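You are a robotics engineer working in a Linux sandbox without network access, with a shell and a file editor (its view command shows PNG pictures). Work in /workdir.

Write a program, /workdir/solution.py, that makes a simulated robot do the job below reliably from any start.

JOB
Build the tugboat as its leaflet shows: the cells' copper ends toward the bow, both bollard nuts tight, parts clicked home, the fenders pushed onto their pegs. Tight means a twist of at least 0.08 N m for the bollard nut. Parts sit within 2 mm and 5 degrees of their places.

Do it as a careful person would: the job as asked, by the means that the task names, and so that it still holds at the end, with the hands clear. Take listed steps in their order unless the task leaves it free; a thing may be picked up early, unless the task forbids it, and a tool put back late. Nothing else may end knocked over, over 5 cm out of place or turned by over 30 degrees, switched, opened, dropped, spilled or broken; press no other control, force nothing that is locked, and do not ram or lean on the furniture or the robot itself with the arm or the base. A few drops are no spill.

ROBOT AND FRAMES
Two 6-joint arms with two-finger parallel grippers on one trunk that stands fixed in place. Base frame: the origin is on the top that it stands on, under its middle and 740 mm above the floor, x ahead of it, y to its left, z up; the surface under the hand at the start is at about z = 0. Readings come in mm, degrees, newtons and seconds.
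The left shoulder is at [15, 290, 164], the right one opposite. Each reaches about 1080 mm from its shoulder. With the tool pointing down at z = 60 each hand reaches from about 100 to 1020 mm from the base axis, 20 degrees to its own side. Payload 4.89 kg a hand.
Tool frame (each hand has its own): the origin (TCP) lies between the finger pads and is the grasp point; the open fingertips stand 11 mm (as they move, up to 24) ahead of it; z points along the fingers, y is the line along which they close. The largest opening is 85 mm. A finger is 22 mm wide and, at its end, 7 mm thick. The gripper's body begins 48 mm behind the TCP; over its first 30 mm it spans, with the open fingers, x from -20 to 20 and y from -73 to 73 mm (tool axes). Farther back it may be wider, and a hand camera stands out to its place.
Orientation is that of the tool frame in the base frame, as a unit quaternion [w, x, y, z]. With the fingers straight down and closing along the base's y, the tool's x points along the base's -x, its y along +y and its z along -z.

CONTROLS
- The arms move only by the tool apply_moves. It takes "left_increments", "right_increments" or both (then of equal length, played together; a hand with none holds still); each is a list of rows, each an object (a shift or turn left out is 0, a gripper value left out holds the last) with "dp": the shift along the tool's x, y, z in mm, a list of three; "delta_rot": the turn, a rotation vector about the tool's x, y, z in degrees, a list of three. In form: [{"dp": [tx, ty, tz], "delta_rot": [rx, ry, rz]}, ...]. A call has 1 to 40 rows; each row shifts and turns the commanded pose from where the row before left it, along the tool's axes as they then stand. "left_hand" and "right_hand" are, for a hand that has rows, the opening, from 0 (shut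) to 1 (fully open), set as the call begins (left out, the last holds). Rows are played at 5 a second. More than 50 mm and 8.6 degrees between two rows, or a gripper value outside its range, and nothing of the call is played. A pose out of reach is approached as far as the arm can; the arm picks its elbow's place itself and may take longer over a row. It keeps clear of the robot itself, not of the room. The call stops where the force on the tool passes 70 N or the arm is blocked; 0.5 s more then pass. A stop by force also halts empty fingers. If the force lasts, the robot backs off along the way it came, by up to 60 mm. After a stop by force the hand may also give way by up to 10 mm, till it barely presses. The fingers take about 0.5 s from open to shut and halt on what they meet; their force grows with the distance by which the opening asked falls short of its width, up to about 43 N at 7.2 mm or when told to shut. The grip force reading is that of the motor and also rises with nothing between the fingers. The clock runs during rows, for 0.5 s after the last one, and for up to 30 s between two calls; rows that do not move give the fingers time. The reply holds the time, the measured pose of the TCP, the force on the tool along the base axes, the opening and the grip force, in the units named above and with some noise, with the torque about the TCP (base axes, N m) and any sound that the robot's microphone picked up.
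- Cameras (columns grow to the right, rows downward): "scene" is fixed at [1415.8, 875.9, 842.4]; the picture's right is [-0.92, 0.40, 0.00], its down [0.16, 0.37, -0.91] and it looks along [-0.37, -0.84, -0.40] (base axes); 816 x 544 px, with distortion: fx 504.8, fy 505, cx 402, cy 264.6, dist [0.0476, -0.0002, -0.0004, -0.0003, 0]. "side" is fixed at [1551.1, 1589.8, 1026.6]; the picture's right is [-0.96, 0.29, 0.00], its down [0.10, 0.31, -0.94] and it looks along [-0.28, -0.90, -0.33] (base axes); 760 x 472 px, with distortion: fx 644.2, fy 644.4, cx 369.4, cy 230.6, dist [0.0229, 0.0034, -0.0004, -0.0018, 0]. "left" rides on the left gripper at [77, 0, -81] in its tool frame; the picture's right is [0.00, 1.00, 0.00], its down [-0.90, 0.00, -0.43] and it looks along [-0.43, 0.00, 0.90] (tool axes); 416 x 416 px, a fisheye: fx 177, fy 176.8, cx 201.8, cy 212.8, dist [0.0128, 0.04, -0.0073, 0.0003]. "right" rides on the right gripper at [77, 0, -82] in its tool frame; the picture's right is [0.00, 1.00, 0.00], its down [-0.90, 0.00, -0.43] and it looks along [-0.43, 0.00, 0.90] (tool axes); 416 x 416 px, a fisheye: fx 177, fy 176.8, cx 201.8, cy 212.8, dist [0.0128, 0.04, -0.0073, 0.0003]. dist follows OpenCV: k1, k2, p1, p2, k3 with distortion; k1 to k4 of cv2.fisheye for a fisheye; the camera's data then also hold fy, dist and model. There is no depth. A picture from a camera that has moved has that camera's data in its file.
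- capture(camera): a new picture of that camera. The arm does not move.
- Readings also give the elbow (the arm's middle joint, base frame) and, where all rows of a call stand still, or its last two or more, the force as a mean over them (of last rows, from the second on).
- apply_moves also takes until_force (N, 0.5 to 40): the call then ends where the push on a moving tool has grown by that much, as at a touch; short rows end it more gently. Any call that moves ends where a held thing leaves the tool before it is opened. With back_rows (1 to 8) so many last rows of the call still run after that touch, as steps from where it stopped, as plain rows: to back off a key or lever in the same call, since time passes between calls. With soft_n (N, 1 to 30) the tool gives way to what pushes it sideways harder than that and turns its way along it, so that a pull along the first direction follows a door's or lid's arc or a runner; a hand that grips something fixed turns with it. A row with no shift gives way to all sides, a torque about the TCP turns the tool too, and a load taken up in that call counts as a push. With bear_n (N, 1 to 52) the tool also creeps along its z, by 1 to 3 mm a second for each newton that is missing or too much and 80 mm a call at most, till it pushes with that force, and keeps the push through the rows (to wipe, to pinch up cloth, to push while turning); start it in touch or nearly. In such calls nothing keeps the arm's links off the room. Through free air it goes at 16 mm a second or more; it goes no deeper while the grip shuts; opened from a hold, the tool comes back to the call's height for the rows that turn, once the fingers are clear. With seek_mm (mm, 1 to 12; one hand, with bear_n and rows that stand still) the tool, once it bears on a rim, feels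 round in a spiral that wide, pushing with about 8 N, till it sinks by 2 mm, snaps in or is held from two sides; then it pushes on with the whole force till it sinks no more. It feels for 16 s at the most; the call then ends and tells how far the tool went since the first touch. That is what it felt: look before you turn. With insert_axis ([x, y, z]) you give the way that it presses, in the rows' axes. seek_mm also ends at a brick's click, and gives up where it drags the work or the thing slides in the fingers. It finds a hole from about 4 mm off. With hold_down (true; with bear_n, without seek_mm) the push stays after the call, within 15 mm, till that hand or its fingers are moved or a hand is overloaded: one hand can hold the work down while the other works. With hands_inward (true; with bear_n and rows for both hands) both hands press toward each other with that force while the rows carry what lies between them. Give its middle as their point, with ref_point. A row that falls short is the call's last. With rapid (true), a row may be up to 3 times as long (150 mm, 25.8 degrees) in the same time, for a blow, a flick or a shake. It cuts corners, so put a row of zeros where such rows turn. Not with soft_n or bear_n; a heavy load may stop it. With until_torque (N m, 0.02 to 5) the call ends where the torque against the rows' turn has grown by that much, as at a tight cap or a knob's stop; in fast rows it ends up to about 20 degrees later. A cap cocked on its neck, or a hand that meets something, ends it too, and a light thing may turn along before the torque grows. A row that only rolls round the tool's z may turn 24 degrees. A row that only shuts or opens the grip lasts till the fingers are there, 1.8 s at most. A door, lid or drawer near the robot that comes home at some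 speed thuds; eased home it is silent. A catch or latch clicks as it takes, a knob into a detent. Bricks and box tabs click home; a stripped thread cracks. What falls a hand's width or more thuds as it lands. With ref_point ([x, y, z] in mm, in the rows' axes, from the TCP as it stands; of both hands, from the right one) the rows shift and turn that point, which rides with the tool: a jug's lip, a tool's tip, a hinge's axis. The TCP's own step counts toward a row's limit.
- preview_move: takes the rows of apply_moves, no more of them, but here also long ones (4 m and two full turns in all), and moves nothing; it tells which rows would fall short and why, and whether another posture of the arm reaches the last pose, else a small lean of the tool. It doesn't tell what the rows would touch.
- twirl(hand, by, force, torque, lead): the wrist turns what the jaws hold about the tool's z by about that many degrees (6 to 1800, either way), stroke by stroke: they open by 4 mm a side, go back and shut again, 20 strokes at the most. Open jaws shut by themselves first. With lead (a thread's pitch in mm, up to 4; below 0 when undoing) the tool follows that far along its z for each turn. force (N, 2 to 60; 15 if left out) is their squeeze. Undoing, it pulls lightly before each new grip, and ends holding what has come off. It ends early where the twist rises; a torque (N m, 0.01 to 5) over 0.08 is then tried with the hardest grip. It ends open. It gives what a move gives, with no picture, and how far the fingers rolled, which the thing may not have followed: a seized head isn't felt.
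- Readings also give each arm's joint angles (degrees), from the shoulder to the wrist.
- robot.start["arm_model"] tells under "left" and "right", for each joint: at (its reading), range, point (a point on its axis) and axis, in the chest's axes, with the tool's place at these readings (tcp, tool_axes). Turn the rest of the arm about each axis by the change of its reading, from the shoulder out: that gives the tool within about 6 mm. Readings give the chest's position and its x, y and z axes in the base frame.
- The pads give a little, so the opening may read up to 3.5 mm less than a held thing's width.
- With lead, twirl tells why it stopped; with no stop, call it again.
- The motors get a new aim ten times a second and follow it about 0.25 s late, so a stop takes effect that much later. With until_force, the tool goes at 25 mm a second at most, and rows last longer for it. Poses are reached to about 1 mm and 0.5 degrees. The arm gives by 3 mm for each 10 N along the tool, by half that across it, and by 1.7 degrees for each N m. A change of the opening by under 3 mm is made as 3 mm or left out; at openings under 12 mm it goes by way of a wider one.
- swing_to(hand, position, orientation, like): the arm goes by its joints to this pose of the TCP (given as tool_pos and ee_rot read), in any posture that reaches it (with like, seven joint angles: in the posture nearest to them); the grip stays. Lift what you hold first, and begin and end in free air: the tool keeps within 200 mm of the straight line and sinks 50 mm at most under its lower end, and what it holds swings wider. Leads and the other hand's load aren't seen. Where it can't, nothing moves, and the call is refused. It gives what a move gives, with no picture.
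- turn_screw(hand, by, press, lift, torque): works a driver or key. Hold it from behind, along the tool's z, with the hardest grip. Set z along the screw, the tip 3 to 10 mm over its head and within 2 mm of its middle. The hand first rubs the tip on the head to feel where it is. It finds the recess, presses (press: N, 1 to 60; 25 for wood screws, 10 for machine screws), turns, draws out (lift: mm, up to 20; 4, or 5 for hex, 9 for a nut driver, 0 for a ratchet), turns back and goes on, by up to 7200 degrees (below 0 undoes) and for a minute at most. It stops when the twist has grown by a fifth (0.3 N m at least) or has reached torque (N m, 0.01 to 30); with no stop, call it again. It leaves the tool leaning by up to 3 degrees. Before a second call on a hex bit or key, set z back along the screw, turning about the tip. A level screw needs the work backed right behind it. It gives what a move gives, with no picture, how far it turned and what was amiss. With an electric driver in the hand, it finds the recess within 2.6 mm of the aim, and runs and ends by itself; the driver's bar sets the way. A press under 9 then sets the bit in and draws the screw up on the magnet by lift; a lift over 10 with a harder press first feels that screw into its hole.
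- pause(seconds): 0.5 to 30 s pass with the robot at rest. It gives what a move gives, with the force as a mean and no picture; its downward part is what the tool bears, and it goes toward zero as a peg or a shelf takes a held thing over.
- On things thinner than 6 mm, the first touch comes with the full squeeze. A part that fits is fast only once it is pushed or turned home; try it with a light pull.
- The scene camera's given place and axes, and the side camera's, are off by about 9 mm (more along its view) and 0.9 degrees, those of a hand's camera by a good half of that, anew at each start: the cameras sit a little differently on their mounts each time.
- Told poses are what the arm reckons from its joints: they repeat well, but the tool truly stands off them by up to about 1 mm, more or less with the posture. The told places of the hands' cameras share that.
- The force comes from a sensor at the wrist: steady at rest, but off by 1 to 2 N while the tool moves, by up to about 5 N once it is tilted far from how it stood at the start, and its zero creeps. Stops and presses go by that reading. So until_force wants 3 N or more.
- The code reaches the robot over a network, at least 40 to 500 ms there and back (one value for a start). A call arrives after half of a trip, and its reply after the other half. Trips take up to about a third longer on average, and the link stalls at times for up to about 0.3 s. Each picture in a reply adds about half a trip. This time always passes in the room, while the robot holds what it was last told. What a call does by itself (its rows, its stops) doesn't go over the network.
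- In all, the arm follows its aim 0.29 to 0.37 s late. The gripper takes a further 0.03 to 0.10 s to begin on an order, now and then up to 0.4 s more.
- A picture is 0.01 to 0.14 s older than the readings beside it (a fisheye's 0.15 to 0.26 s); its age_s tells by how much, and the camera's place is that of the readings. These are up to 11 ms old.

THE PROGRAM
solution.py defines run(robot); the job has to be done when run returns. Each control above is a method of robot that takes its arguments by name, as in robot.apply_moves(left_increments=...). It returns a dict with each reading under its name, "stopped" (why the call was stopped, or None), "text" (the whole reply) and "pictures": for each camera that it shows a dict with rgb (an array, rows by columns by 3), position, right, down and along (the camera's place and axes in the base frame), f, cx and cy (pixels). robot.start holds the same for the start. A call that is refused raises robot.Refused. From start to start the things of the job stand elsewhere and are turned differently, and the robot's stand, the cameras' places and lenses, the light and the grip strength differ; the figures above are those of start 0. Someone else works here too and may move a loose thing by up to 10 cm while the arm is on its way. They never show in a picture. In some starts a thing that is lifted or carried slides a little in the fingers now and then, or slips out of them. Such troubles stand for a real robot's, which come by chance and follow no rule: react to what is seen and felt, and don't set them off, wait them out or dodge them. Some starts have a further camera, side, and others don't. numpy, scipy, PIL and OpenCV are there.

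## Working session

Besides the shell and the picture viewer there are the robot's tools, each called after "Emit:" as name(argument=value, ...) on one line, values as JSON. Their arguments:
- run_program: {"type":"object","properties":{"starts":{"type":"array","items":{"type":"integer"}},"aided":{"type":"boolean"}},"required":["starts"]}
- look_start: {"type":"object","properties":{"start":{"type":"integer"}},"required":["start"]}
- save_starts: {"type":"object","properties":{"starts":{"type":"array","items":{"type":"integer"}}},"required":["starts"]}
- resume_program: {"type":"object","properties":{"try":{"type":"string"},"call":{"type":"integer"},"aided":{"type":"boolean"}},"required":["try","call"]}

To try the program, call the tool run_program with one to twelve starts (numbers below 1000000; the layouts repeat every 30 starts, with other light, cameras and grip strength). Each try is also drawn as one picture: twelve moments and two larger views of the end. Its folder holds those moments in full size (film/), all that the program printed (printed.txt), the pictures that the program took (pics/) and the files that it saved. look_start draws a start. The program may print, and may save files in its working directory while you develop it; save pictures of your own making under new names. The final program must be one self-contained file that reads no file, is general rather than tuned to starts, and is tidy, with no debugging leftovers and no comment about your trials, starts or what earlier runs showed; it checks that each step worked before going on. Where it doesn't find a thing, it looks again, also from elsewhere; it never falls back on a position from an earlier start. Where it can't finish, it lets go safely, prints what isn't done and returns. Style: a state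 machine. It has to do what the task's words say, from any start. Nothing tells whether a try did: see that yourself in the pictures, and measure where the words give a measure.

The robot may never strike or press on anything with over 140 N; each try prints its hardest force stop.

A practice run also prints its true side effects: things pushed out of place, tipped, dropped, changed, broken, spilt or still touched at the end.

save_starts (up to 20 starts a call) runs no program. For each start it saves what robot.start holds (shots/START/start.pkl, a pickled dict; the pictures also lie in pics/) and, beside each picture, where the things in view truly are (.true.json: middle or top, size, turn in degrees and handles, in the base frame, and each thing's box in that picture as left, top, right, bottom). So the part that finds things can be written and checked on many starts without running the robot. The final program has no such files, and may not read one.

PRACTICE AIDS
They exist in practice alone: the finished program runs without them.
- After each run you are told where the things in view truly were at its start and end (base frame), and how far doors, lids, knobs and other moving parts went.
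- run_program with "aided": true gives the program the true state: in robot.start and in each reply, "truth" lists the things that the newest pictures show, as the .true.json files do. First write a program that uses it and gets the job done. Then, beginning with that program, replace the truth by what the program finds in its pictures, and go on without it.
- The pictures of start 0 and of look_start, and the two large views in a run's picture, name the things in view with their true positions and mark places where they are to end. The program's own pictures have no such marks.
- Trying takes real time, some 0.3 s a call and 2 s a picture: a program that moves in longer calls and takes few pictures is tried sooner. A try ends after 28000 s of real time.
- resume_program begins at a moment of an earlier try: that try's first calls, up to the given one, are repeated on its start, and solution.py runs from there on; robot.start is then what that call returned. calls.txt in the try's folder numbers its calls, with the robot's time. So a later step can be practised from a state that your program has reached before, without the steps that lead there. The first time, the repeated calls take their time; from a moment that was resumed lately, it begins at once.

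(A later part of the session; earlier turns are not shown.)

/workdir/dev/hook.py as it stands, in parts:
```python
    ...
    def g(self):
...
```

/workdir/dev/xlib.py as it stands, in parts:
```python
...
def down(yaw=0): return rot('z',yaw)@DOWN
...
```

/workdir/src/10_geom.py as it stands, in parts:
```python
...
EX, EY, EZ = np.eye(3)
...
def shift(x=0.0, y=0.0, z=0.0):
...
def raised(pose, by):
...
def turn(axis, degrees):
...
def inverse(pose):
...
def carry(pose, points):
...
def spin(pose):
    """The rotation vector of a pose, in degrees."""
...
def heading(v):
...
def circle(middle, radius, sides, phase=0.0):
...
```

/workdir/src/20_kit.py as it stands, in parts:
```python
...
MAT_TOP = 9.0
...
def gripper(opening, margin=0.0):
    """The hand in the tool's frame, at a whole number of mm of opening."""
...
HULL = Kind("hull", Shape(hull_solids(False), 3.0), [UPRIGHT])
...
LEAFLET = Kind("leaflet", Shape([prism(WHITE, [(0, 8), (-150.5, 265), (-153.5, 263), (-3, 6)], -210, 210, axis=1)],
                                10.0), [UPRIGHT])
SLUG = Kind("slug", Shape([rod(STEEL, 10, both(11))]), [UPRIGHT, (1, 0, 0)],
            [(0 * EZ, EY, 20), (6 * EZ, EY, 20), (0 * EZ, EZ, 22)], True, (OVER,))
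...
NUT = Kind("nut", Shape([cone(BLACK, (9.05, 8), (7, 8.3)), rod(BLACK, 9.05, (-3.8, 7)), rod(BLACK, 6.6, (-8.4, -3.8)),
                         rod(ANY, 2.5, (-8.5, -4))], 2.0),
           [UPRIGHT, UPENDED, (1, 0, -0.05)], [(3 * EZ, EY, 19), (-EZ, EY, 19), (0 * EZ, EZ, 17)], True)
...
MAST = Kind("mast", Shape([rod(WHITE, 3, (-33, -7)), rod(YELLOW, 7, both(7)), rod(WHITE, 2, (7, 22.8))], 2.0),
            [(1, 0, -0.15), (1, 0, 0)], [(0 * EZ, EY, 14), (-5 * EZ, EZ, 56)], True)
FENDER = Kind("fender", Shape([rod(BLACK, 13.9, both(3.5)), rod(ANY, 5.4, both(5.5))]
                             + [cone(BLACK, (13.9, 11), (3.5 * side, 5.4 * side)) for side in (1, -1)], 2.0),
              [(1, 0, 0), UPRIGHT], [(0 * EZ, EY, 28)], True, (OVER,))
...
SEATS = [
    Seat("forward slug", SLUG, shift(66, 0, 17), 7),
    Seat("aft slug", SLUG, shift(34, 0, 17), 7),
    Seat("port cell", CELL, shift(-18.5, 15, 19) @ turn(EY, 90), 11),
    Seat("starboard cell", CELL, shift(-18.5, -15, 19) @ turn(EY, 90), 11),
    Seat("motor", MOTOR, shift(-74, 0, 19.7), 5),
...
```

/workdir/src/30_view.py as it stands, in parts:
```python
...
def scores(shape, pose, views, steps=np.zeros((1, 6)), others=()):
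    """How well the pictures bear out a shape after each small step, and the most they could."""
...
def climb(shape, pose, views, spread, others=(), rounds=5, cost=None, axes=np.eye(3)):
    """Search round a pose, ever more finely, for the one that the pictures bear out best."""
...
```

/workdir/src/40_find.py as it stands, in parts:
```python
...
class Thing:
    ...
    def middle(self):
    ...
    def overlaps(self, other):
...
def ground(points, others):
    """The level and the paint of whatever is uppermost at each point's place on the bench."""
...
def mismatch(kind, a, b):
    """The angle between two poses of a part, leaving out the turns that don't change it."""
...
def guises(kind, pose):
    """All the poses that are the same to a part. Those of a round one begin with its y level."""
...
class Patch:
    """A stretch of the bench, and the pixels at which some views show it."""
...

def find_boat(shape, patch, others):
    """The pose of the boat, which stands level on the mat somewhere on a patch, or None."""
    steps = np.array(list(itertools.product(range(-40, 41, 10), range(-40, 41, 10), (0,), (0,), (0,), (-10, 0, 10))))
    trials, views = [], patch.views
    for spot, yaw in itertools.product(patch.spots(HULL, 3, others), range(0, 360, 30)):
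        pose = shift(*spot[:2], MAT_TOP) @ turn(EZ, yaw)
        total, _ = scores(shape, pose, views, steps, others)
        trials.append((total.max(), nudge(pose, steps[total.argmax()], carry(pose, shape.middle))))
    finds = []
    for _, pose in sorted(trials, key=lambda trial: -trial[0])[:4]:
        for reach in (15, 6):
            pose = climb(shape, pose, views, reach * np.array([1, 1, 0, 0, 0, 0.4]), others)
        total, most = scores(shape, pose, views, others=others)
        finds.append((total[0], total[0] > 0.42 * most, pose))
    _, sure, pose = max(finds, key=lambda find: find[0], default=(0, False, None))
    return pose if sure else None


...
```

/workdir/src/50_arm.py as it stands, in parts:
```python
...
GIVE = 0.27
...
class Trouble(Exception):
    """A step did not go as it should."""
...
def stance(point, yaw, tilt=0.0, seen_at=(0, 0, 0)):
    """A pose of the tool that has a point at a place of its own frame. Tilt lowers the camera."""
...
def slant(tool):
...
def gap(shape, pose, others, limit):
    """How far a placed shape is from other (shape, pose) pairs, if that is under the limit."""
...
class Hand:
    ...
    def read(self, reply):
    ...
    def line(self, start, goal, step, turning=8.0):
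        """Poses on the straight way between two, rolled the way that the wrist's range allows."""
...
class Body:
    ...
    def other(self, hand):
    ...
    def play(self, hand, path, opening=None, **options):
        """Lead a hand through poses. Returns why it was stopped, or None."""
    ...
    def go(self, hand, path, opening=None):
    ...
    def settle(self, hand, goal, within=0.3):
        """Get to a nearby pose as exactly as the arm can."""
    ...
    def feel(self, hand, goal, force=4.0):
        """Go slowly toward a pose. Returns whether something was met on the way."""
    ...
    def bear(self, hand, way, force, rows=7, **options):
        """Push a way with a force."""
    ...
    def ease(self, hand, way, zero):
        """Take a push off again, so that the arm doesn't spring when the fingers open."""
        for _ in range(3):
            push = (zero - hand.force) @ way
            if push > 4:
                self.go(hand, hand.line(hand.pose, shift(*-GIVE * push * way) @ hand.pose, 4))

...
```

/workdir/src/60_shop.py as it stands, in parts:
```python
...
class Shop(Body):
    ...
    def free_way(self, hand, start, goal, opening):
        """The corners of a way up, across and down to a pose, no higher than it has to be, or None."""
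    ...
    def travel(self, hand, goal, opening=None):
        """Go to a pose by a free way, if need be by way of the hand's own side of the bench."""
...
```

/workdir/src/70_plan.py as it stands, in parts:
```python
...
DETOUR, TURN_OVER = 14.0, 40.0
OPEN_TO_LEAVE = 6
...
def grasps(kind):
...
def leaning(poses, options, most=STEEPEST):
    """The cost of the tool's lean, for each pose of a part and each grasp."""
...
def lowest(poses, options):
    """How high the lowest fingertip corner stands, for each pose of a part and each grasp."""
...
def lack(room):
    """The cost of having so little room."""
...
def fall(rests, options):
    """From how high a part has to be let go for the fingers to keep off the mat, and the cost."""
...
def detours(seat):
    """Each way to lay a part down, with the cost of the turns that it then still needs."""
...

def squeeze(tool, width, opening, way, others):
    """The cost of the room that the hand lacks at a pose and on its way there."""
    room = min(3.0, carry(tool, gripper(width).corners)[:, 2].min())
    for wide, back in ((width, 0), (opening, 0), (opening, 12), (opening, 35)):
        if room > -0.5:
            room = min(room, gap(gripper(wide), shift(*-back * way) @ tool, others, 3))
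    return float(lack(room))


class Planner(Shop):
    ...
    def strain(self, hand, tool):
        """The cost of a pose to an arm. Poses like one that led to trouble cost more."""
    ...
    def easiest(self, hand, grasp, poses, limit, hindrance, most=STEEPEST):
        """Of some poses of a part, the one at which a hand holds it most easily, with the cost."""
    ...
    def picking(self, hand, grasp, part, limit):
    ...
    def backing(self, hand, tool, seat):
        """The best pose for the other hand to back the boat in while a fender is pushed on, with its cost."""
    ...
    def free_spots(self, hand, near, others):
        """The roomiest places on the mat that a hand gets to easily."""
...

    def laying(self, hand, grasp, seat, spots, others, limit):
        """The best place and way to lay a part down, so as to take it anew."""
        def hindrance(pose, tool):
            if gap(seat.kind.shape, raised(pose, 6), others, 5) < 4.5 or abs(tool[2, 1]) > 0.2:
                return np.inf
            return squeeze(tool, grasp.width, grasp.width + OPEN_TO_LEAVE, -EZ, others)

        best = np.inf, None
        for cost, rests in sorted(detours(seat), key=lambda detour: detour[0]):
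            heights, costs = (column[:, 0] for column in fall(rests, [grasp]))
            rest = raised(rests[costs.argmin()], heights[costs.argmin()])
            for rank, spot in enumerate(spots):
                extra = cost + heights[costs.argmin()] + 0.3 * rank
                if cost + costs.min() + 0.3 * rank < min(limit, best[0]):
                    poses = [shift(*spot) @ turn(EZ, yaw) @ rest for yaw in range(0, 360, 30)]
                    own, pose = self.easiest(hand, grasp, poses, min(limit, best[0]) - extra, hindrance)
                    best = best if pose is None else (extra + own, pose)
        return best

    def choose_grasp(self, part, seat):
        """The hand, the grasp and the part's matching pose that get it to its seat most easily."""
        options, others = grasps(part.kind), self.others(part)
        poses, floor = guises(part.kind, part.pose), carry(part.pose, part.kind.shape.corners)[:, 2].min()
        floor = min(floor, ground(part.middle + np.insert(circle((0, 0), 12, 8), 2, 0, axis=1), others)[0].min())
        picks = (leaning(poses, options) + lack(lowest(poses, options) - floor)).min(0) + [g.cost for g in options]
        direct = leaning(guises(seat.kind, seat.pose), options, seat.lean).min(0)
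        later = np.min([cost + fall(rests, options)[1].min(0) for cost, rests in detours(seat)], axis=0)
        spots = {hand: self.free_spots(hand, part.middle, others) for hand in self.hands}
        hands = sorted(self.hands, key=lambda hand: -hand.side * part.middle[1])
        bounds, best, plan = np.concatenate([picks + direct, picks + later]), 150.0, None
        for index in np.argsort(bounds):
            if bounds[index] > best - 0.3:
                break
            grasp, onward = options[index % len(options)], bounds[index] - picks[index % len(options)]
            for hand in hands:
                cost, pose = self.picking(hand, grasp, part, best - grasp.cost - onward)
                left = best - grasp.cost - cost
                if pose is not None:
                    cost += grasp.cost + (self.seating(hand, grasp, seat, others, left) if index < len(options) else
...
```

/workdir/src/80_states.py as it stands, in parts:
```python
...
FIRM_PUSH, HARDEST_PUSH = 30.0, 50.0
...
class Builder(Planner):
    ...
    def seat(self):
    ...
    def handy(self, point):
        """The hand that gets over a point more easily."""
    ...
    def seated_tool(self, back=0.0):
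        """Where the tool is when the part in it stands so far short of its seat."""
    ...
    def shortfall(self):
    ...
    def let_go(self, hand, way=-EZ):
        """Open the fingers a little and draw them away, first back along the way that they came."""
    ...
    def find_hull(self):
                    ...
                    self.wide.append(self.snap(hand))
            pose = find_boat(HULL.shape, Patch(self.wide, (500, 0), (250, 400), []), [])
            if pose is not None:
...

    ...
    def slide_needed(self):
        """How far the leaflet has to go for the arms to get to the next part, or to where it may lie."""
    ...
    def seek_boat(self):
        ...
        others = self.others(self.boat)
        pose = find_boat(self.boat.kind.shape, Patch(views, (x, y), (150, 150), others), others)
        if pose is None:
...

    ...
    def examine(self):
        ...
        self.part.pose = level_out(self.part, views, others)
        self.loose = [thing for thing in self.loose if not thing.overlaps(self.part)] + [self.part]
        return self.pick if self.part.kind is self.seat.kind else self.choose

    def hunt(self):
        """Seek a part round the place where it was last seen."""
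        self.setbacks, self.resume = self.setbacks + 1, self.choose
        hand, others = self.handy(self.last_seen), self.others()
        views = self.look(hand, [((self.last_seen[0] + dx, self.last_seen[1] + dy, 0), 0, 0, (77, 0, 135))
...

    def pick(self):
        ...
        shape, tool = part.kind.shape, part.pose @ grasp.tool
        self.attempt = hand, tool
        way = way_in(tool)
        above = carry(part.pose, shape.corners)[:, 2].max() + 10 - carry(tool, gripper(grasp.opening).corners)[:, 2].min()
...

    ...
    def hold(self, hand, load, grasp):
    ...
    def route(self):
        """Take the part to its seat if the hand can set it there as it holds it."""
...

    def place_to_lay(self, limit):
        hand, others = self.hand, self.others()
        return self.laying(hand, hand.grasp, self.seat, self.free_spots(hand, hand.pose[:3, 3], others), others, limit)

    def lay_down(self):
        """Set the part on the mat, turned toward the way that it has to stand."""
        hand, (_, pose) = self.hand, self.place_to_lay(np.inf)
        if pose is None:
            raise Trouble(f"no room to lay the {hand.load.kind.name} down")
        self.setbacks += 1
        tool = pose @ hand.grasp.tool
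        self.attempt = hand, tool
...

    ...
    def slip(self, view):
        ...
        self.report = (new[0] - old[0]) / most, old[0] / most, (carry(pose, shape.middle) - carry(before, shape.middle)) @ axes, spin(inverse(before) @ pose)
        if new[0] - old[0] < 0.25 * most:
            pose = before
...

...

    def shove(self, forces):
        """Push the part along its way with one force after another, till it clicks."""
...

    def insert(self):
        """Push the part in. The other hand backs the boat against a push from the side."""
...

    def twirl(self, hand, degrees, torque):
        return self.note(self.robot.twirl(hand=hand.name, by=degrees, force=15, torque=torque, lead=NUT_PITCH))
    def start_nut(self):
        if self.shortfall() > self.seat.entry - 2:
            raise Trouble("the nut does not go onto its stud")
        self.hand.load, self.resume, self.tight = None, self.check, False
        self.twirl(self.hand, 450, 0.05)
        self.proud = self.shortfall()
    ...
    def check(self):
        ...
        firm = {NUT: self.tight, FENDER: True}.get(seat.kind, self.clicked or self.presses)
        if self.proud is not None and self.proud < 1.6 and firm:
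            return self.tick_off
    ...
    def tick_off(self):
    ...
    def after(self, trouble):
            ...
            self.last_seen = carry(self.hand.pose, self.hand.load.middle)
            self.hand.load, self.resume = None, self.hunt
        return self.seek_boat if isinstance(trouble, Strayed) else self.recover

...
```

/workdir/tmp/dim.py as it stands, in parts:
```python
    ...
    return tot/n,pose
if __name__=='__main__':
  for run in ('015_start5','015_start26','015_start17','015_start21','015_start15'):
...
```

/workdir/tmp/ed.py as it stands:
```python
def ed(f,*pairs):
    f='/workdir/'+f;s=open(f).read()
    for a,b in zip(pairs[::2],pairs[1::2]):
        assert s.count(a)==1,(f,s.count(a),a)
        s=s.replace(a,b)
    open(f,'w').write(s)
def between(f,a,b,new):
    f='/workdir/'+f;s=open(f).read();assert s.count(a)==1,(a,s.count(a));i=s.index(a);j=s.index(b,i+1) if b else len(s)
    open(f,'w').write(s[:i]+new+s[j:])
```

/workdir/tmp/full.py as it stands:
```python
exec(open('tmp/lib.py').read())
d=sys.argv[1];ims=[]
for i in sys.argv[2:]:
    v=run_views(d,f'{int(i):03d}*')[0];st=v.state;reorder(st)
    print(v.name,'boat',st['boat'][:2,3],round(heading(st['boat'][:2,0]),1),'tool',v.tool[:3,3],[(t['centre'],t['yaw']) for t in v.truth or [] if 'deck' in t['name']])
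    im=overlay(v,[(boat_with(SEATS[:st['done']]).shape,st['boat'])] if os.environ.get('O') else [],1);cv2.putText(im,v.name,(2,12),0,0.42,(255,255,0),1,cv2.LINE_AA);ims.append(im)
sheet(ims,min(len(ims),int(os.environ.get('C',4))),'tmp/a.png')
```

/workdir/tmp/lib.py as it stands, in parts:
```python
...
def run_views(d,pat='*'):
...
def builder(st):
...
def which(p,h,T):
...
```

```bash
cd /workdir && sed -n '/^== 15 forw/,/TROUBLE/p' runs/021_start1/trace.txt | grep -v "grip 0\|feel6" | cut -c1-200; sed -n '/^== 18 aft/,$p' runs/021_start21/trace.txt | grep -v "^    " | head -12| cut -c1-200
```

```text
== 15 forward starboard fender call 769 t1846
  examine>pick v205 cpu2 fender [ 411.8 -306.4   27.7] up [-1.0, -0.01, -0.0] dtrue [ 0.2  0.4 -0.7] tilt 90
  pick>route v208 cpu19 r tilt 7 yaw -0 load [-6.7  0.  21.7] ry [135.   0. 119.]
  align>insert v210 cpu3 r tilt 3 yaw 180 load [-6.6 -0.  19.4] slip 0.04/0.63 [-0.6 -0.   0.2] [ 0.  -0.6  0. ] boat [ 466.8 -113.2] 89.2 dtrue [-1.1 -0.4  3. ]
    feel4.0 r err [ -0.2 -17.   -0.6] F[ 0.3 -0.7 -0.3] w23.7 row 2 (right hand): TOUCH 
    bear30.0 r err [-0.6 -8.4  1.8] F[23.8 -1.1  0.5] w23.1  
    ease r err [ -1.  -10.5  -1.1] F[13.8  0.  -1.4] w23.1  
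    ease r err [ -0.9 -11.2  -1.4] F[ 8.2 -0.7 -0.9] w23.1  
    ease r err [ -0.9 -12.2  -1.2] F[ 5.5 -1.4 -0.8] w23.1  
  insert>check v212 cpu0 
  check>examine v212 cpu3 off [ -0.  -12.6  -0. ] 0.62 free [ -1.  -13.8  -9.3] ang 3 0.79 boat [ 462.2 -113.3] 89.2 true [  0.3 -14.6 -13.5]
  examine>pick v214 cpu3 fender [ 529.8 -100.1   23.3] up [-1.0, -0.07, -0.03] dtrue [ 0.2  1.1 -0.3] tilt 89
  pick>route v217 cpu18 r tilt 9 yaw 179 load [-7.1  0.  17.3] ry [ 119.   -0. -135.]
  align>insert v219 cpu3 r tilt 7 yaw 180 load [-7.1 -0.  17.3] slip 0.09/0.70 [-1.   0.   0.6] [-0.   2.9 -0. ] boat [ 461.1 -113.4] 89.5 dtrue [-0.  -0.1  0. ]
    feel4.0 r err [ -0.4 -11.8   0.8] F[ 0.4 -0.8 -0.9] w26.4 row 4 (right hand): TOUCH 
    bear30.0 r err [-0.7  8.   1.9] F[23.1 -1.2 -2.1] w26.8  
    ease r err [-0.6  5.7  0.4] F[13.3 -0.9 -2.9] w26.8  
    ease r err [-0.7  3.9 -0.2] F[ 6.9  0.1 -3.2] w26.8  
    ease r err [-0.6  2.9 -0.3] F[ 3.  -0.4 -1.1] w26.8  
  insert>check v221 cpu0 
  check>tick_off v221 cpu3 off [-0.   0.3  0. ] 0.69 free [-0.3 -0.6 -2.9] ang 2 0.71 boat [ 458.5 -113.8] 89.3 true [ 0.4 -0.3 -0.5]
== 16 aft starboard fender call 861 t2064
  examine>pick v223 cpu2 fender [ 413.  -366.8   27.7] up [-1.0, -0.05, 0.0] dtrue [ 0.   0.8 -0.7] tilt 90
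  pick>route v226 cpu16 r tilt 7 yaw -0 load [-6.9  0.  21. ] ry [ 119.   -0. -135.]
  align>insert v228 cpu3 r tilt 17 yaw 178 load [-7.   0.  19.1] slip 0.26/0.39 [-0.2 -0.  -1.9] [-0.   4.3 -0. ] boat [ 457.6 -113.8] 89.2 dtrue [0.  0.3 3.1]
    feel4.0 r err [  0.3 -15.3  -0.2] F[ 0.8 -1.  -0.8] w23.1 row 3 (right hand): TOUCH 
    bear30.0 r err [-0.5 -7.6  2.1] F[23.5 -2.2  1. ] w23.1  
    ease r err [-0.1 -9.7  0.2] F[15.5  0.  -1.1] w23.1  
    ease r err [  0.4 -10.7  -0.6] F[ 9.3  0.8 -2.5] w23.1  
    ease r err [  0.3 -11.2  -0.8] F[ 7.2  1.1 -2.5] w23.1  
  insert>check v230 cpu0 
  check>examine v230 cpu2 off [  0.  -11.8  -0. ] 0.26 free [ -2.7 -14.  -13.2] ang 5 0.75 boat [ 452.6 -113.9] 88.7 true [ -2.6 -15.5 -13.5]
  examine>pick v232 cpu2 fender [ 519.2 -163.3   23.1] up [-1.0, -0.0, -0.0] dtrue [ 0.8  0.3 -0.1] tilt 90
  pick>route v235 cpu17 r tilt 7 yaw 178 load [-6.8  0.  17. ] ry [135.   0. 119.]
  align>insert v237 cpu3 r tilt 7 yaw 179 load [-6.8 -0.  17. ] slip 0.11/0.71 [-1.  -0.   0.8] [-0.   3.8  0. ] boat [ 452.3 -113.4] 88.9 dtrue [ 1.7 -0.7  0.4]
    feel4.0 r err [ -0.7 -13.4   0.4] F[ 0.6 -1.3 -1.5] w26.0 row 3 (right hand): TOUCH 
    bear30.0 r err [-0.8  6.   1.4] F[22.1 -2.9 -2.9] w26.8  
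    ease r err [-0.2  4.1 -0.2] F[10.4  0.5 -4. ] w26.8  
    ease r err [0.  2.6 0. ] F[ 6.8  0.2 -3.6] w26.8  
    ease r err [-0.3  1.9  0. ] F[ 5.   0.7 -2.8] w26.8  
  insert>check v239 cpu0 
  check>tick_off v239 cpu3 off [ 0.  -0.2 -0. ] 0.70 free [-0.1 -0.5 -1.2] ang 2 0.72 boat [ 449.9 -114.6] 88.7 true [ 0.9 -1.1 -0.5]
== 17 forward port fender call 949 t2270
  examine>pick v241 cpu2 fender [ 461.2 -367.4   27.3] up [-1.0, 0.07, 0.0] dtrue [ 0.8  0.4 -0.3] tilt 90
  pick>route v244 cpu15 r tilt 7 yaw 0 load [-6.7  0.  21. ] ry [  0. -82.   0.]
  align>insert v246 cpu3 r tilt 7 yaw -1 load [-6.7 -0.  21. ] slip 0.13/0.60 [-0.1 -0.  -1.4] [ 0.  -5.9 -0. ] boat [ 449.3 -114.5] 89.0 dtrue [ 0.  -0.5 -0.1]
    feel4.0 r err [-0.4 16.3  0.6] F[-0.1 -0.8 -0.6] w23.7 row 2 (right hand): TOUCH 
    bear30.0 r err [ 0.2 -2.7  0.1] F[-19.7  -0.8   3.4] w27.2  
    ease r err [-0.3 -1.3 -0.3] F[-6.1  0.6  1. ] w27.2  
    ease r err [-0.6 -0.6 -0.2] F[-4.6  0.1  0.4] w27.2  
    ease r err [-0.5  0.4 -0.3] F[-3.3 -0.9 -1.4] w27.2  
  insert>check v248 cpu0 
  check>regrip v248 cpu2 off [-0.   1.7 -0. ] 0.65 free [-0.4  1.5 -1.2] ang 1 0.66 boat [ 450.9 -114.8] 89.4 true [ 0.2  1.1 -0.5]
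  regrip>insert v250 cpu0 
    feel4.0 r err [0.8 1.9 0.1] F[ 0.  -1.1 -0.9] w27.2 row 2 (right hand): TOUCH 
    bear50.0 r err [  0.6 -12.1  -0.5] F[-37.2   0.4   4.9] w27.2  
    ease r err [ 0.7 -8.9 -0.9] F[-18.3  -0.4   0.6] w27.2  
    ease r err [ 0.6 -6.  -0.7] F[-12.4  -1.6  -1. ] w27.2  
    ease r err [ 0.6 -3.6 -0.5] F[-7.9  0.  -1.1] w27.2  
  insert>check v250 cpu0 
  check>regrip v250 cpu2 off [-0.   2.1 -0. ] 0.68 free [-0.8  1.6 -2.1] ang 2 0.68 boat [ 457.1 -114.9] 89.2 true [ 0.2  1.3 -0.5]
  regrip>insert v252 cpu0 
    feel4.0 r err [ 0.1  2.  -0. ] F[ 0.4 -0.2 -0.2] w27.2 row 2 (right hand): TOUCH 
    bear50.0 r err [  0.6 -12.1  -0.5] F[-38.    1.    4.7] w27.2  
    ease r err [-0.2 -8.1 -1. ] F[-15.8   0.3  -0.1] w27.2  
    ease r err [-0.1 -5.9 -1. ] F[-9.8 -0.7  1.9] w27.2  
    ease r err [ 0.1 -4.4 -0.9] F[-6.6 -1.6  0.6] w27.2  
  insert>check v252 cpu0 
  check>examine v252 cpu2 off [-0.   2.4 -0. ] 0.63 free [-0.2  2.1 -0.8] ang 1 0.64 boat [ 463.3 -115.1] 89.3 true [ 0.5  1.5 -0.5]
  examine>pick v254 cpu2 fender [409.  -99.7  35. ] up [-0.99, 0.11, 0.0] dtrue [0.  0.7 1. ] tilt 90
  pick>route v257 cpu14 r tilt 7 yaw -2 load [-7.1  0.  13.2] ry [  0. -83.   0.]
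  align TROUBLE Strayed('the boat is not where it was') t2536 v259
== 18 aft port fender call 1020 t2349
  examine>pick v264 cpu1 fender [ 461.1 -365.2   27.1] up [-1.0, 0.06, 0.01] dtrue [-0.1 -0.8 -0.1] tilt 90
  pick>route v267 cpu24 r tilt 0 yaw -0 load [ 0.4  0.  19.5] ry [ 127.    0. -127.]
  lay_down>examine v269 cpu0 
  examine>pick v269 cpu1 fender [ 527.3 -284.2   23.1] up [-1.0, -0.0, -0.0] dtrue [-0.3 -0.8 -0.1] tilt 90
  pick>route v272 cpu28 r tilt 0 yaw 30 load [-0.2  0.  12.9] ry [ 0. 90.  0.]
  lay_down>examine v274 cpu0 
  examine>pick v274 cpu1 fender [ 526.5 -284.9   23.1] up [-1.0, -0.0, -0.0] dtrue [-0.5 -0.1 -0.1] tilt 90
  pick>route v277 cpu27 r tilt 0 yaw 30 load [ 0.1  0.  12.8] ry [  0. -90.   0.]
  lay_down>examine v279 cpu0 
  examine>pick v279 cpu1 fender [ 526.8 -286.    23.1] up [-1.0, -0.0, -0.0] dtrue [-0.8 -1.  -0.1] tilt 90
  pick>route v282 cpu27 r tilt 0 yaw -150 load [ 0.1  0.  13.2] ry [ 0. 90.  0.]
```

```bash
cd /workdir && ls runs/*/c*_0.st 2>/dev/null | awk -F/ '{print $2}' | sort -u | tr '\n' ' '; echo; ls runs | tr '\n' ' '; echo; cat tmp/t5.py; cat tmp/t4.py | head -40; ls shots | tr '\n' ' '; df -h /workdir | tail -1
```

```text
011_start0 011_start13 011_start5 012_start0 012_start13 012_start5 012_start6 014_start13 014_start26 014_start5 014_start6 015_start0 015_start13 015_start15 015_start17 015_start21 015_start26 015_start5 015_start6 021_start0 021_start1 021_start13 021_start21 021_start5 021_start6 021_start7 021_start9 
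003_start0 004_start13 005_start1 005_start15 005_start17 005_start6 005_start7 005_start9 006_start18 006_start5 007_start13 008_start0 008_start15 009_start105 009_start15 009_start45 009_start75 010_start1 010_start11 010_start15 010_start27 010_start6 011_start0 011_start13 011_start5 012_start0 012_start13 012_start5 012_start6 013_start0 013_start11 013_start15 013_start17 013_start21 013_start24 013_start26 013_start7 014_start13 014_start26 014_start5 014_start6 015_start0 015_start13 015_start15 015_start17 015_start21 015_start26 015_start5 015_start6 016_start5 017_start13 018_start13 019_start13 020_start5 021_start0 021_start1 021_start13 021_start21 021_start5 021_start6 021_start7 021_start9 
exec(open('tmp/lib.py').read())
for f in sys.argv[1:]:
    p=builder(sorted(glob.glob(f'runs/{f}/c*.st'))[0])
    for i in (12,13,14,15,16,17,18):
        p.done=i;p.boat.kind=boat_with(SEATS[:i]);s=SEATS[i];part=[t for t in p.loose if t.kind is s.kind][0];t0=time.time()
        h,g,pose=p.choose_grasp(part,s);T=pose@g.tool;p.loose.remove(part);c,sp=p.seating(h,g,s,p.others(),200)
        h.load=Thing(s.kind,inverse(g.tool));h.pose=raised(T,25);o=p.other(h);o.pose=stance((480,o.side*500,300),0);h.opening=g.width;info=''
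        if sp is not None:
            S=sp@g.tool;w=p.boat.pose[:3,:3]@s.way;A=shift(*-w*(s.entry+8))@S;info=f'seat slant {slant(S):.0f} yaw {heading(-S[:2,0]):.0f} way {p.free_way(h,h.pose,raised(A,45),g.width) is not None} {p.free_way(h,raised(A,45),A,g.width) is not None}'
            if s.kind is FENDER:
                b=p.backing(h,S,s)[1];h.pose=A;info+=f' back slant {slant(b):.0f} way {p.free_way(o,o.pose,shift(*8*w)@b,0) is not None} apart {p.apart(h,S,b):.0f}'
        h.load=None
        print(f,s.name,h.name,f'slant {slant(T):.0f} in part {g.tool[:3,3].round(1)} cost {c:.1f}',info,f'{time.time()-t0:.1f}s')
exec(open('tmp/lib.py').read())
for d in sorted(glob.glob('runs/01[124]_*')):
    d=d[5:];first=None;out=[]
    for f in sorted(glob.glob(f'runs/{d}/v*align.pkl')):
        p=pickle.load(open(f,'rb'));st=p['state']
        if not st['load'] or not p['truth']: continue
        T=shift(*p['tool'][0]);T[:3,:3]=p['tool'][1];t=Thing(KN[st['load'][0]],T@st['load'][1])
        c=[x for x in p['truth'] if x['name'].endswith(t.kind.name)]
        if not c: continue
        x=min(c,key=lambda x:np.linalg.norm(x['centre']-t.middle));e=(x['centre']-t.middle)@T[:3,:3]
        if np.abs(e).max()>1.9: out.append(f"{os.path.basename(f)[:4]} {t.kind.name} {e.round(1)} tilt {x['tilt']}")
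    print(d,out)
0 1 10 11 12 13 14 15 16 17 18 19 2 20 21 22 23 24 25 26 27 28 29 3 4 5 6 7 8 9 /dev/vda        252G  7.0G   75G   9% /
```

```bash
cd /workdir && cat > tmp/e1.py <<'E'
exec(open('/workdir/tmp/ed.py').read())
ed('src/70_plan.py',
'''def squeeze(tool,''','''def outlook(seat, pose, floor):
    """For each grasp of a lying part, the least costs of taking it so, of then seating it and of laying it down."""
    options, poses = grasps(seat.kind), guises(seat.kind, pose)
    picks = (leaning(poses, options) + lack(lowest(poses, options) - floor)).min(0)
    direct = leaning(guises(seat.kind, seat.pose), options, seat.lean).min(0)
    later = np.min([cost + fall(rests, options)[1].min(0) for cost, rests in detours(seat)], axis=0)
    return picks + [grasp.cost for grasp in options], direct, later


def sequels(seat, rest):
    """A few unlike grasps that best get a part on from the way that it lies."""
    picks, *onward = outlook(seat, rest, 0)
    costs, found = picks + np.minimum(*onward), {}
    for index in np.argsort(costs)[:np.count_nonzero(costs < costs.min() + 12)]:
        grasp = grasps(seat.kind)[index]
        found.setdefault(tuple(np.round(2 * grasp.tool[:3, :3]).ravel()), grasp)
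    return list(found.values())[:4]


def squeeze(tool,''')
between('src/70_plan.py','    def laying(self','        spots = {hand','''    def retaking(self, part, options):
        """The cost of taking a part that has been laid down, with the easiest of some grasps."""
        least = TURN_OVER - DETOUR
        for grasp, hand in itertools.product(options, self.hands):
            least = min(least, self.picking(hand, grasp, part, least)[0])
        return least

    def laying(self, hand, grasp, seat, spots, others, limit, foresee=False):
        """The best place and way to lay a part down, so as to take it anew."""
        def hindrance(pose, tool):
            if gap(seat.kind.shape, raised(pose, 6), others, 5) < 4.5 or abs(tool[2, 1]) > 0.2:
                return np.inf
            cost = squeeze(tool, grasp.width, grasp.width + OPEN_TO_LEAVE, -EZ, others)
            if foresee and cost < np.inf:
                cost += self.retaking(Thing(seat.kind, raised(pose, -height)), options)
            return cost

        best = np.inf, None
        for cost, rests in sorted(detours(seat), key=lambda detour: detour[0]):
            heights, costs = (column[:, 0] for column in fall(rests, [grasp]))
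            height, rest = heights[costs.argmin()], rests[costs.argmin()]
            options = sequels(seat, rest) if foresee else []
            for rank, spot in enumerate(spots):
                extra = cost + height + 0.3 * rank
                if cost + costs.min() + 0.3 * rank < min(limit, best[0]):
                    poses = [shift(*spot + height * EZ) @ turn(EZ, yaw) @ rest for yaw in range(0, 360, 30)]
                    own, pose = self.easiest(hand, grasp, poses, min(limit, best[0]) - extra, hindrance)
                    best = best if pose is None else (extra + own, pose)
        return best

    def choose_grasp(self, part, seat):
        """The hand, the grasp and the part's matching pose that get it to its seat most easily."""
        options, others = grasps(part.kind), self.others(part)
        around = part.middle + np.insert(circle((0, 0), 12, 8), 2, 0, axis=1)
        floor = min(carry(part.pose, part.kind.shape.corners)[:, 2].min(), ground(around, others)[0].min())
        picks, direct, later = outlook(seat, part.pose, floor)
''')
ed('src/80_states.py',
'''    def place_to_lay(self, limit):
        hand, others = self.hand, self.others()
        return self.laying(hand, hand.grasp, self.seat, self.free_spots(hand, hand.pose[:3, 3], others), others, limit)
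''','''    def place_to_lay(self, limit, foresee=False):
        hand, others = self.hand, self.others()
        spots = self.free_spots(hand, hand.pose[:3, 3], others)
        return self.laying(hand, hand.grasp, self.seat, spots, others, limit, foresee)
''',
'self.place_to_lay(np.inf)','self.place_to_lay(np.inf, foresee=True)',
'''        self.attempt = hand, tool
        self.travel(hand, raised(tool, 20))''','''        self.shunned.append((hand, tool))
        self.travel(hand, raised(tool, 20))''')
E
python tmp/e1.py; cat > tmp/chain.py <<'E'
# offline chain of plans from a saved state: chain.py RUN [first seat] [last seat]
exec(open('tmp/lib.py').read())
def chain(p,tag,last=19,verbose=True):
    for h in p.hands: h.pose=stance((480,h.side*500,300),0)
    out=[]
    while p.todo and SEATS.index(p.todo[0])<last:
        s=p.seat;c=[t for t in p.loose if t.kind is s.kind];steps=[];t0=time.time();p.shunned=[]
        if c:
            part=min(c,key=lambda part:p.strain(p.handy(part.middle),stance(part.middle,0)))
            for k in range(7):
                try: h,g,pose=p.choose_grasp(part,s)
                except Trouble:
                    by=p.slide_needed()
                    if by and 'slide' not in steps[-1:]: L=p.fixtures[LEAFLET];L.pose=shift(y=by)@L.pose;steps.append('slide');continue
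                    steps.append('NOWAY');break
                T=pose@g.tool;p.loose.remove(part);p.hand=h;p.hold(h,Thing(s.kind,inverse(g.tool)),g);h.pose=raised(T,25);h.opening=g.width
                nxt=p.route();steps.append(f'{h.name[0]}{slant(T):.0f}')
                if nxt==p.align:
                    A=p.seated_tool(s.entry+8);steps.append(f'S{slant(A):.0f}')
                    if p.free_way(h,h.pose,raised(A,45),g.width) is None: steps.append('via')
                    break
                c,pose=p.place_to_lay(np.inf,True)
                if pose is None: steps.append('NOLAY');break
                p.shunned.append((h,pose@g.tool));steps.append(f'L{slant(pose@g.tool):.0f}')
                if p.free_way(h,h.pose,raised(pose@g.tool,20),g.width) is None: steps.append('via')
                part=Thing(s.kind,raised(pose,MAT_TOP-carry(pose,s.kind.shape.corners)[:,2].min()));p.loose.append(part);h.load=None;h.pose=stance((480,h.side*500,300),0)
            else: steps.append('LOOP')
            if part in p.loose: p.loose.remove(part)
            for h in p.hands: h.load=None;h.pose=stance((480,h.side*500,300),0)
        else: steps.append('none')
        if len(steps)!=2 or time.time()-t0>10: out.append(f"{s.name}: {' '.join(steps)} ({time.time()-t0:.0f}s)")
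        p.tick_off()
    print(tag,' | '.join(out),flush=True)
if __name__=='__main__':
  first,last=int(sys.argv[1]),int(sys.argv[2])
  for d in sys.argv[3:]:
    f=sorted(glob.glob(f'runs/{d}/c*_{first}.st'))
    if f: chain(builder(f[0]),d,last)
E
export OMP_NUM_THREADS=1 OPENBLAS_NUM_THREADS=1; (python tmp/chain.py 0 15 021_start5 021_start0 021_start6 021_start21 015_start15 015_start17 &  python tmp/chain.py 0 15 021_start1 021_start7 021_start9 021_start13 015_start26; wait)
```

```text
021_start1 aft slug: slide r1 S0 (27s)
021_start5 forward slug: r23 L22 r0 S0 (29s) | starboard cell: slide r0 L0 r0 S0 (7s) | winch: l19 L18 r49 L45 r0 S0 (4s) | mast: l0 L0 l38 S52 (3s)
021_start0 forward slug: l23 L23 l0 S0 (18s) | aft slug: slide r1 S0 (28s) | motor: NOWAY (11s) | winch: l4 L3 l49 L45 l0 S0 (4s) | smokestack: l0 L0 l45 L45 l0 S0 (4s)
021_start6 starboard cell: slide r0 L0 r0 S0 (8s) | stern nut: l53 L40 l50 L38 r0 S0 (4s) | winch: r30 L27 l49 L45 r0 S0 (5s) | smokestack: l45 L45 r0 S0 (1s) | mast: none (0s)
021_start21 forward slug: r8 S8 (10s) | aft slug: none (0s) | port cell: slide r0 S0 (3s) | winch: l18 L3 l49 L45 r0 S0 (5s) | smokestack: l46 L45 l0 S0 (1s)
021_start7 aft slug: NOWAY (162s) | winch: l48 L45 l0 S0 (2s) | smokestack: l38 L52 l0 S0 (4s)
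021_start9 forward slug: none (0s) | aft slug: none (0s) | starboard cell: r29 L30 r0 S0 (7s) | bow nut: l52 L40 l42 L45 l0 S0 (4s) | winch: l47 L45 r0 S0 (3s) | smokestack: l45 L45 l0 S0 (1s)
021_start13 aft slug: r45 L45 r0 S0 (3s) | port cell: l30 L30 l0 S0 (8s) | starboard cell: slide r0 S0 (4s) | motor: r52 L38 r0 S0 (3s) | winch: l42 L52 l0 S0 (2s) | smokestack: l38 L52 l0 S0 (1s)
Still running in the background as job /tmp/bash_jobs.1000/4049c12dc52d (pid 7957).
```

```bash
cd /workdir && cat > tmp/e2.py <<'E'
exec(open('/workdir/tmp/ed.py').read())
between('src/80_states.py','    def shove(self','    def twirl(self','''    def shove(self, zero, force, **options):
        """Push the part along its way, unless it has clicked. Returns whether it sticks on the rim of its seat."""
        if not self.clicked:
            self.bear(self.hand, self.way, force, **options)
            self.ease(self.hand, self.way, zero)
        return not self.clicked and self.shortfall() > 0.6 * self.seat.entry

    def insert(self):
        """Push the part in. The other hand backs the boat against a push from the side."""
        hand, seat = self.hand, self.seat
        if seat.kind is FENDER:
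            helper, (_, pose) = self.other(hand), self.backing(hand, self.seated_tool(), seat)
            if pose is None:
                raise Trouble("the other hand can't back the boat")
            self.travel(helper, shift(*8 * self.way) @ pose, 0)
            self.settle(helper, pose, 0.6)
        self.settle(hand, self.seated_tool(min(seat.entry + 3, self.shortfall())))
        zero, self.clicked, self.pushed, self.resume = hand.force, False, (hand, hand.load), self.check
        force = {NUT: 5, FENDER: FIRM_PUSH + 8 * self.presses}.get(seat.kind, FIRM_PUSH)
        self.feel(hand, self.seated_tool(-3))
        stuck = self.shove(zero, force) and self.shove(zero, max(force, 8), seek_mm=4)
        if seat.kind not in (NUT, FENDER) and not (stuck and seat.kind is MAST):
            stuck = self.shove(zero, HARDEST_PUSH)
        if seat.kind is FENDER:
            self.play(helper, helper.line(helper.pose, shift(*12 * self.way) @ helper.pose, 5))
        if stuck:
            self.play(hand, hand.line(hand.pose, shift(*-(seat.entry + 5) * self.way) @ hand.pose, 4))
            raise Trouble(f"the {seat.name} does not go in")
        if seat.kind is NUT:
            return self.start_nut
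        self.let_go(hand, self.way)
        return self.check

''')
ed('src/80_states.py',
'''        if self.shortfall() > self.seat.entry - 2:
            raise Trouble("the nut does not go onto its stud")
        self.hand.load, self.resume, self.tight = None, self.check, False
''','''        self.hand.load, self.tight = None, False
''',
'''        self.setbacks += 1
        tool = pose @ hand.grasp.tool''','''        self.setbacks, self.resume = self.setbacks + 1, self.choose
        tool = pose @ hand.grasp.tool''',
'new[0] - old[0] < 0.25 * most','new[0] - old[0] < 0.33 * most',
'self.proud < 1.6 and firm','self.proud < 1.6 + 0.7 * self.presses and firm',
'''            self.hand.load, self.resume = None, self.hunt
''','''            self.hand.load, self.resume = None, self.check if self.resume == self.check else self.hunt
''',
'''        self.loose = [thing for thing in self.loose if not thing.overlaps(self.part)] + [self.part]
        return''','''        self.loose = [thing for thing in self.loose if not thing.overlaps(self.part)]
        if self.part.kind is self.seat.kind and self.clicked and self.in_seat(self.part):
            return self.tick_off
        self.loose.append(self.part)
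        return''',
'''    def hunt(self):''','''    def in_seat(self, part):
        place = Thing(part.kind, self.boat.pose @ self.seat.pose)
        return np.linalg.norm(place.middle - part.middle) < 3 and mismatch(part.kind, place.pose, part.pose) < 12

    def hunt(self):''',
'find_boat(HULL.shape, Patch','find_boat(HULL, Patch','find_boat(self.boat.kind.shape, Patch','find_boat(self.boat.kind, Patch')
ed('src/50_arm.py','''            if push > 4:
                self.go(hand, hand.line(hand.pose, shift(*-GIVE * push * way) @ hand.pose, 4))''','''            if push > 6:
                goal = shift(*-GIVE * push * way) @ hand.pose
                self.play(hand, hand.line(hand.pose, goal, 4) + [goal])''')
ed('src/40_find.py','def find_boat(shape, patch','def find_boat(kind, patch','trials, views = [], patch.views','shape, trials, views = kind.shape, [], patch.views','patch.spots(HULL, 3, others)','patch.spots(kind, 3, others)')
E
python tmp/e2.py; export OMP_NUM_THREADS=1; C=5 python tmp/full.py 021_start1 259 260 261 262 263; cat /tmp/bash_jobs.1000/4049c12dc52d/stdout | tail -3
```

```text
v259_r_align boat [ 463.3  -115.14] 89.3 tool [380.1 -99.3  93.6] [([447.0, -119.0, 90.0], 87.0)]
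v260_r_align boat [ 500.15 -159.73] 73.7 tool [ 423.5 -121.4   49.4] [([482.0, -153.0, 59.0], 74.0)]
v261_r_seek_boat boat [ 500.15 -159.73] 73.7 tool [ 541.4 -230.4  299.2] [([479.0, -152.0, 58.0], 75.0)]
v262_r_seek_boat boat [ 500.15 -159.73] 73.7 tool [ 620.5 -159.1  300.1] [([479.0, -152.0, 58.0], 75.0)]
v263_r_seek_boat boat [ 500.15 -159.73] 73.7 tool [539.6 -89.6 299.2] [([479.0, -152.0, 58.0], 75.0)]
021_start7 aft slug: NOWAY (162s) | winch: l48 L45 l0 S0 (2s) | smokestack: l38 L52 l0 S0 (4s)
021_start9 forward slug: none (0s) | aft slug: none (0s) | starboard cell: r29 L30 r0 S0 (7s) | bow nut: l52 L40 l42 L45 l0 S0 (4s) | winch: l47 L45 r0 S0 (3s) | smokestack: l45 L45 l0 S0 (1s)
021_start13 aft slug: r45 L45 r0 S0 (3s) | port cell: l30 L30 l0 S0 (8s) | starboard cell: slide r0 S0 (4s) | motor: r52 L38 r0 S0 (3s) | winch: l42 L52 l0 S0 (2s) | smokestack: l38 L52 l0 S0 (1s)
```

View /workdir/tmp/a.png

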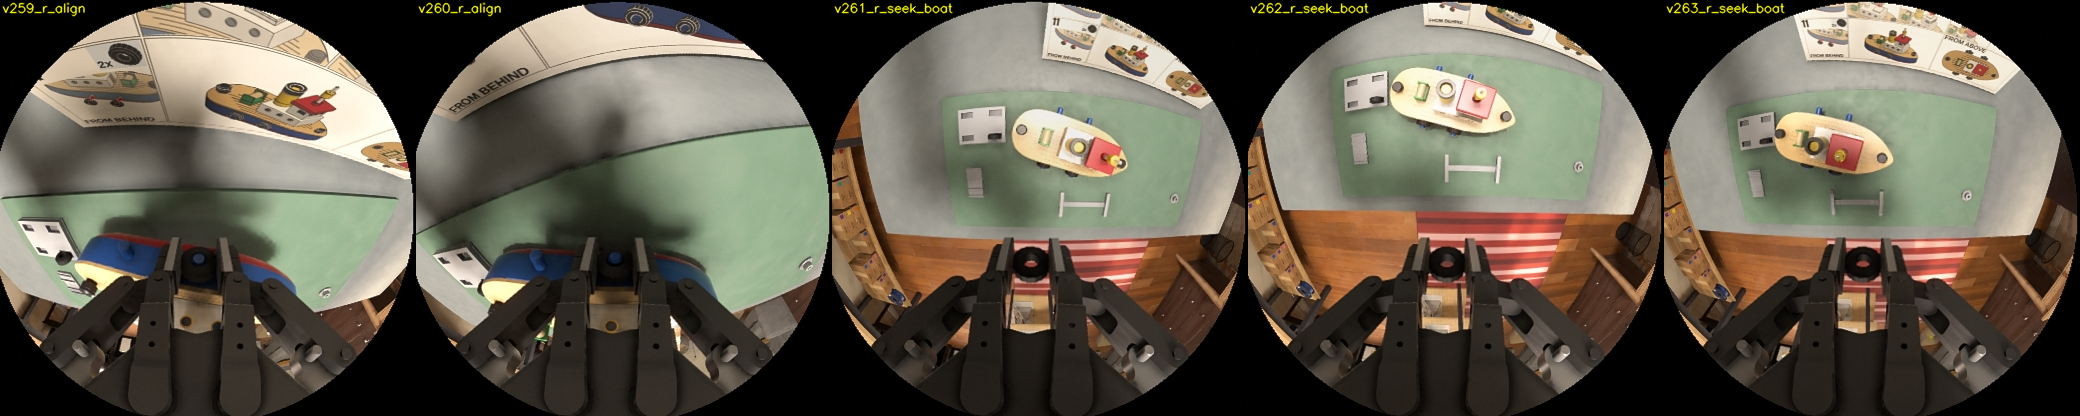

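```bash
cd /workdir && cat > tmp/t7.py <<'E'
exec(open('tmp/lib.py').read())
V=[run_views('021_start1',f'{i}*')[0] for i in (261,262,263)];p=builder(V[0].state)
others=p.others(p.boat);x,y=p.boat.pose[:2,3];t=time.time()
patch=Patch(V,(x,y),(150,150),others)
print([s for s in patch.spots(p.boat.kind,3,others)],[s for s in patch.spots(HULL,3,others)])
pose=find_boat(p.boat.kind,patch,others);print(pose if pose is None else (pose[:3,3],heading(pose[:2,0])),time.time()-t)
T=shift(479,-152,9)@turn(EZ,75);T=climb(p.boat.kind.shape,T,V,(3,3,0,0,0,2),others);print(T[:3,3],scores(p.boat.kind.shape,T,V,others=others))
E
export OMP_NUM_THREADS=1; python tmp/t7.py;  cat /tmp/bash_jobs.1000/4049c12dc52d/stdout | tail -n +9
```

```text
[array([ 464.15, -198.73,    9.  ]), array([506.15, -66.73,   9.  ]), array([ 380.15, -309.73,    9.  ])] []
(array([ 478.05, -152.79,    9.  ]), 74.41179119055191) 13.338040351867676
[ 478.23 -152.75    9.  ] (array([3670.99]), np.float64(5236.76097050714))
```

```bash
cd /workdir && sleep 120; cat /tmp/bash_jobs.1000/4049c12dc52d/stdout | tail -n +9; cat /tmp/bash_jobs.1000/4049c12dc52d/stderr; ps aux | grep chain | head; ls runs/015_start15/c*_0.st runs/015_start26/c*_0.st
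```

```text
agent     8031  0.0  0.0   4320  2648 ?        S    23:58   0:00 grep chain
runs/015_start15/c0073_0.st
runs/015_start26/c0079_0.st
```

```bash
cd /workdir && kill -INT 7963 7964; sleep 2; cat /tmp/bash_jobs.1000/4049c12dc52d/stderr | tail -30; kill 7963 7964 2>/dev/null; cat > tmp/t8.py <<'E'
exec(open('tmp/lib.py').read())
for d in ('015_start15','015_start26','021_start7'):
    p=builder(sorted(glob.glob(f'runs/{d}/c*_0.st'))[0]);print(d,[s.name for s in SEATS[:3]],p.fixtures[LEAFLET].pose[:2,3],[(t.kind.name,t.middle.round(),t.pose[2,:3].round(1)) for t in p.loose if t.kind is SLUG])
E
python tmp/t8.py
```

```text
Traceback (most recent call last):
  File "/workdir/tmp/chain.py", line 38, in <module>
    if f: chain(builder(f[0]),d,last)
          ~~~~~^^^^^^^^^^^^^^^^^^^^^^
  File "/workdir/tmp/chain.py", line 11, in chain
    try: h,g,pose=p.choose_grasp(part,s)
                  ~~~~~~~~~~~~~~^^^^^^^^
  File "solution", line 1634, in choose_grasp
  File "solution", line 1537, in picking
  File "solution", line 1524, in easiest
  File "solution", line 1533, in hindrance
  File "solution", line 1149, in gap
  File "solution", line 57, in carry
KeyboardInterrupt
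015_start15 ['deck', 'cabin', 'wheelhouse'] [ 267.36 -106.1 ] [('slug', array([ 589., -368.,   20.]), array([ 0., -0.,  1.])), ('slug', array([ 600., -321.,   20.]), array([ 0., -0.,  1.]))]
015_start26 ['deck', 'cabin', 'wheelhouse'] [326.74 -26.3 ] [('slug', array([ 533., -255.,   20.]), array([-0.,  0.,  1.])), ('slug', array([ 579., -372.,   20.]), array([-0., -0.,  1.]))]
021_start7 ['forward slug', 'aft slug', 'port cell'] [330.52 -11.06] [('slug', array([ 625., -275.,   20.]), array([-0., -0.,  1.])), ('slug', array([514., 225.,  19.]), array([-1. ,  0. , -0.1]))]
```

```bash
cd /workdir && cat > tmp/t9.py <<'E'
exec(open('tmp/lib.py').read())
p=builder('runs/021_start6/c0988_14.st');part=[t for t in p.loose if t.kind is MAST][0];L=p.fixtures[LEAFLET].pose
print(part.middle,part.pose[:3,2],L[:3,3],spin(L),carry(inverse(L),part.middle))
for h in p.hands:
  for yaw in (0,90,180,270):
    for lean in (0,15,30):
        T=shift(*part.middle+15*EZ)@turn(EY,lean)@stance((0,0,0),yaw);print(h.name,yaw,lean,which(p,h,T),gap(gripper(68),T,p.others(part),10).round(1))
E
python tmp/t9.py
```

```text
[323.96   6.93   7.29] [ 0.03 -0.99  0.15] [316.72  -1.85   0.  ] [0.   0.   4.43] [7.89 8.19 7.29]
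left 0 0 roll 42 gap -27 ball 46 [249.   7. 124.  28.] armgap -27 -9.2
left 0 15 roll 36 gap -18 ball 50 [327.   7.  32.  40.] armgap -18 -1.7
left 0 30 roll 30 gap -17 ball 50 [329.   7.  31.  40.] armgap -17 -0.5
left 90 0 roll 132 gap -20 ball 50 [324.   7.  32.  40.] armgap -20 -16.1
left 90 15 roll 126 gap -18 ball 50 [327.   7.  32.  40.] armgap -18 -9.4
left 90 30 roll 120 gap -17 ball 50 [329.   7.  31.  40.] armgap -17 -4.0
left 180 0 roll -138 gap -20 ball 50 [324.   7.  32.  40.] armgap -20 -1.6
left 180 15 roll -144 gap -18 ball 50 [327.   7.  32.  40.] armgap -18 -1.7
left 180 30 roll -150 gap -17 ball 50 [329.   7.  31.  40.] armgap -17 -1.7
left 270 0 roll -48 gap -20 ball 50 [324.   7.  32.  40.] armgap -20 -16.1
left 270 15 roll -54 gap -18 ball 50 [327.   7.  32.  40.] armgap -18 -9.4
left 270 30 roll -60 gap -17 ball 50 [329.   7.  31.  40.] armgap -17 -4.0
right 0 0 roll -43 gap -27 ball 46 [249.   7. 124.  28.] armgap -27 -9.2
right 0 15 roll -37 gap -18 ball 50 [327.   7.  32.  40.] armgap -18 -1.7
right 0 30 roll -31 gap -17 ball 50 [329.   7.  31.  40.] armgap -17 -0.5
right 90 0 roll 47 gap -20 ball 50 [324.   7.  32.  40.] armgap -20 -16.1
right 90 15 roll 53 gap -18 ball 50 [327.   7.  32.  40.] armgap -18 -9.4
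right 90 30 roll 59 gap -17 ball 50 [329.   7.  31.  40.] armgap -17 -4.0
right 180 0 roll 137 gap -20 ball 50 [324.   7.  32.  40.] armgap -20 -1.6
right 180 15 roll 143 gap -18 ball 50 [327.   7.  32.  40.] armgap -18 -1.7
right 180 30 roll 149 gap -17 ball 50 [329.   7.  31.  40.] armgap -17 -1.7
right 270 0 roll -133 gap -20 ball 50 [324.   7.  32.  40.] armgap -20 -16.1
right 270 15 roll -127 gap -18 ball 50 [327.   7.  32.  40.] armgap -18 -9.4
right 270 30 roll -121 gap -17 ball 50 [329.   7.  31.  40.] armgap -17 -4.0
```

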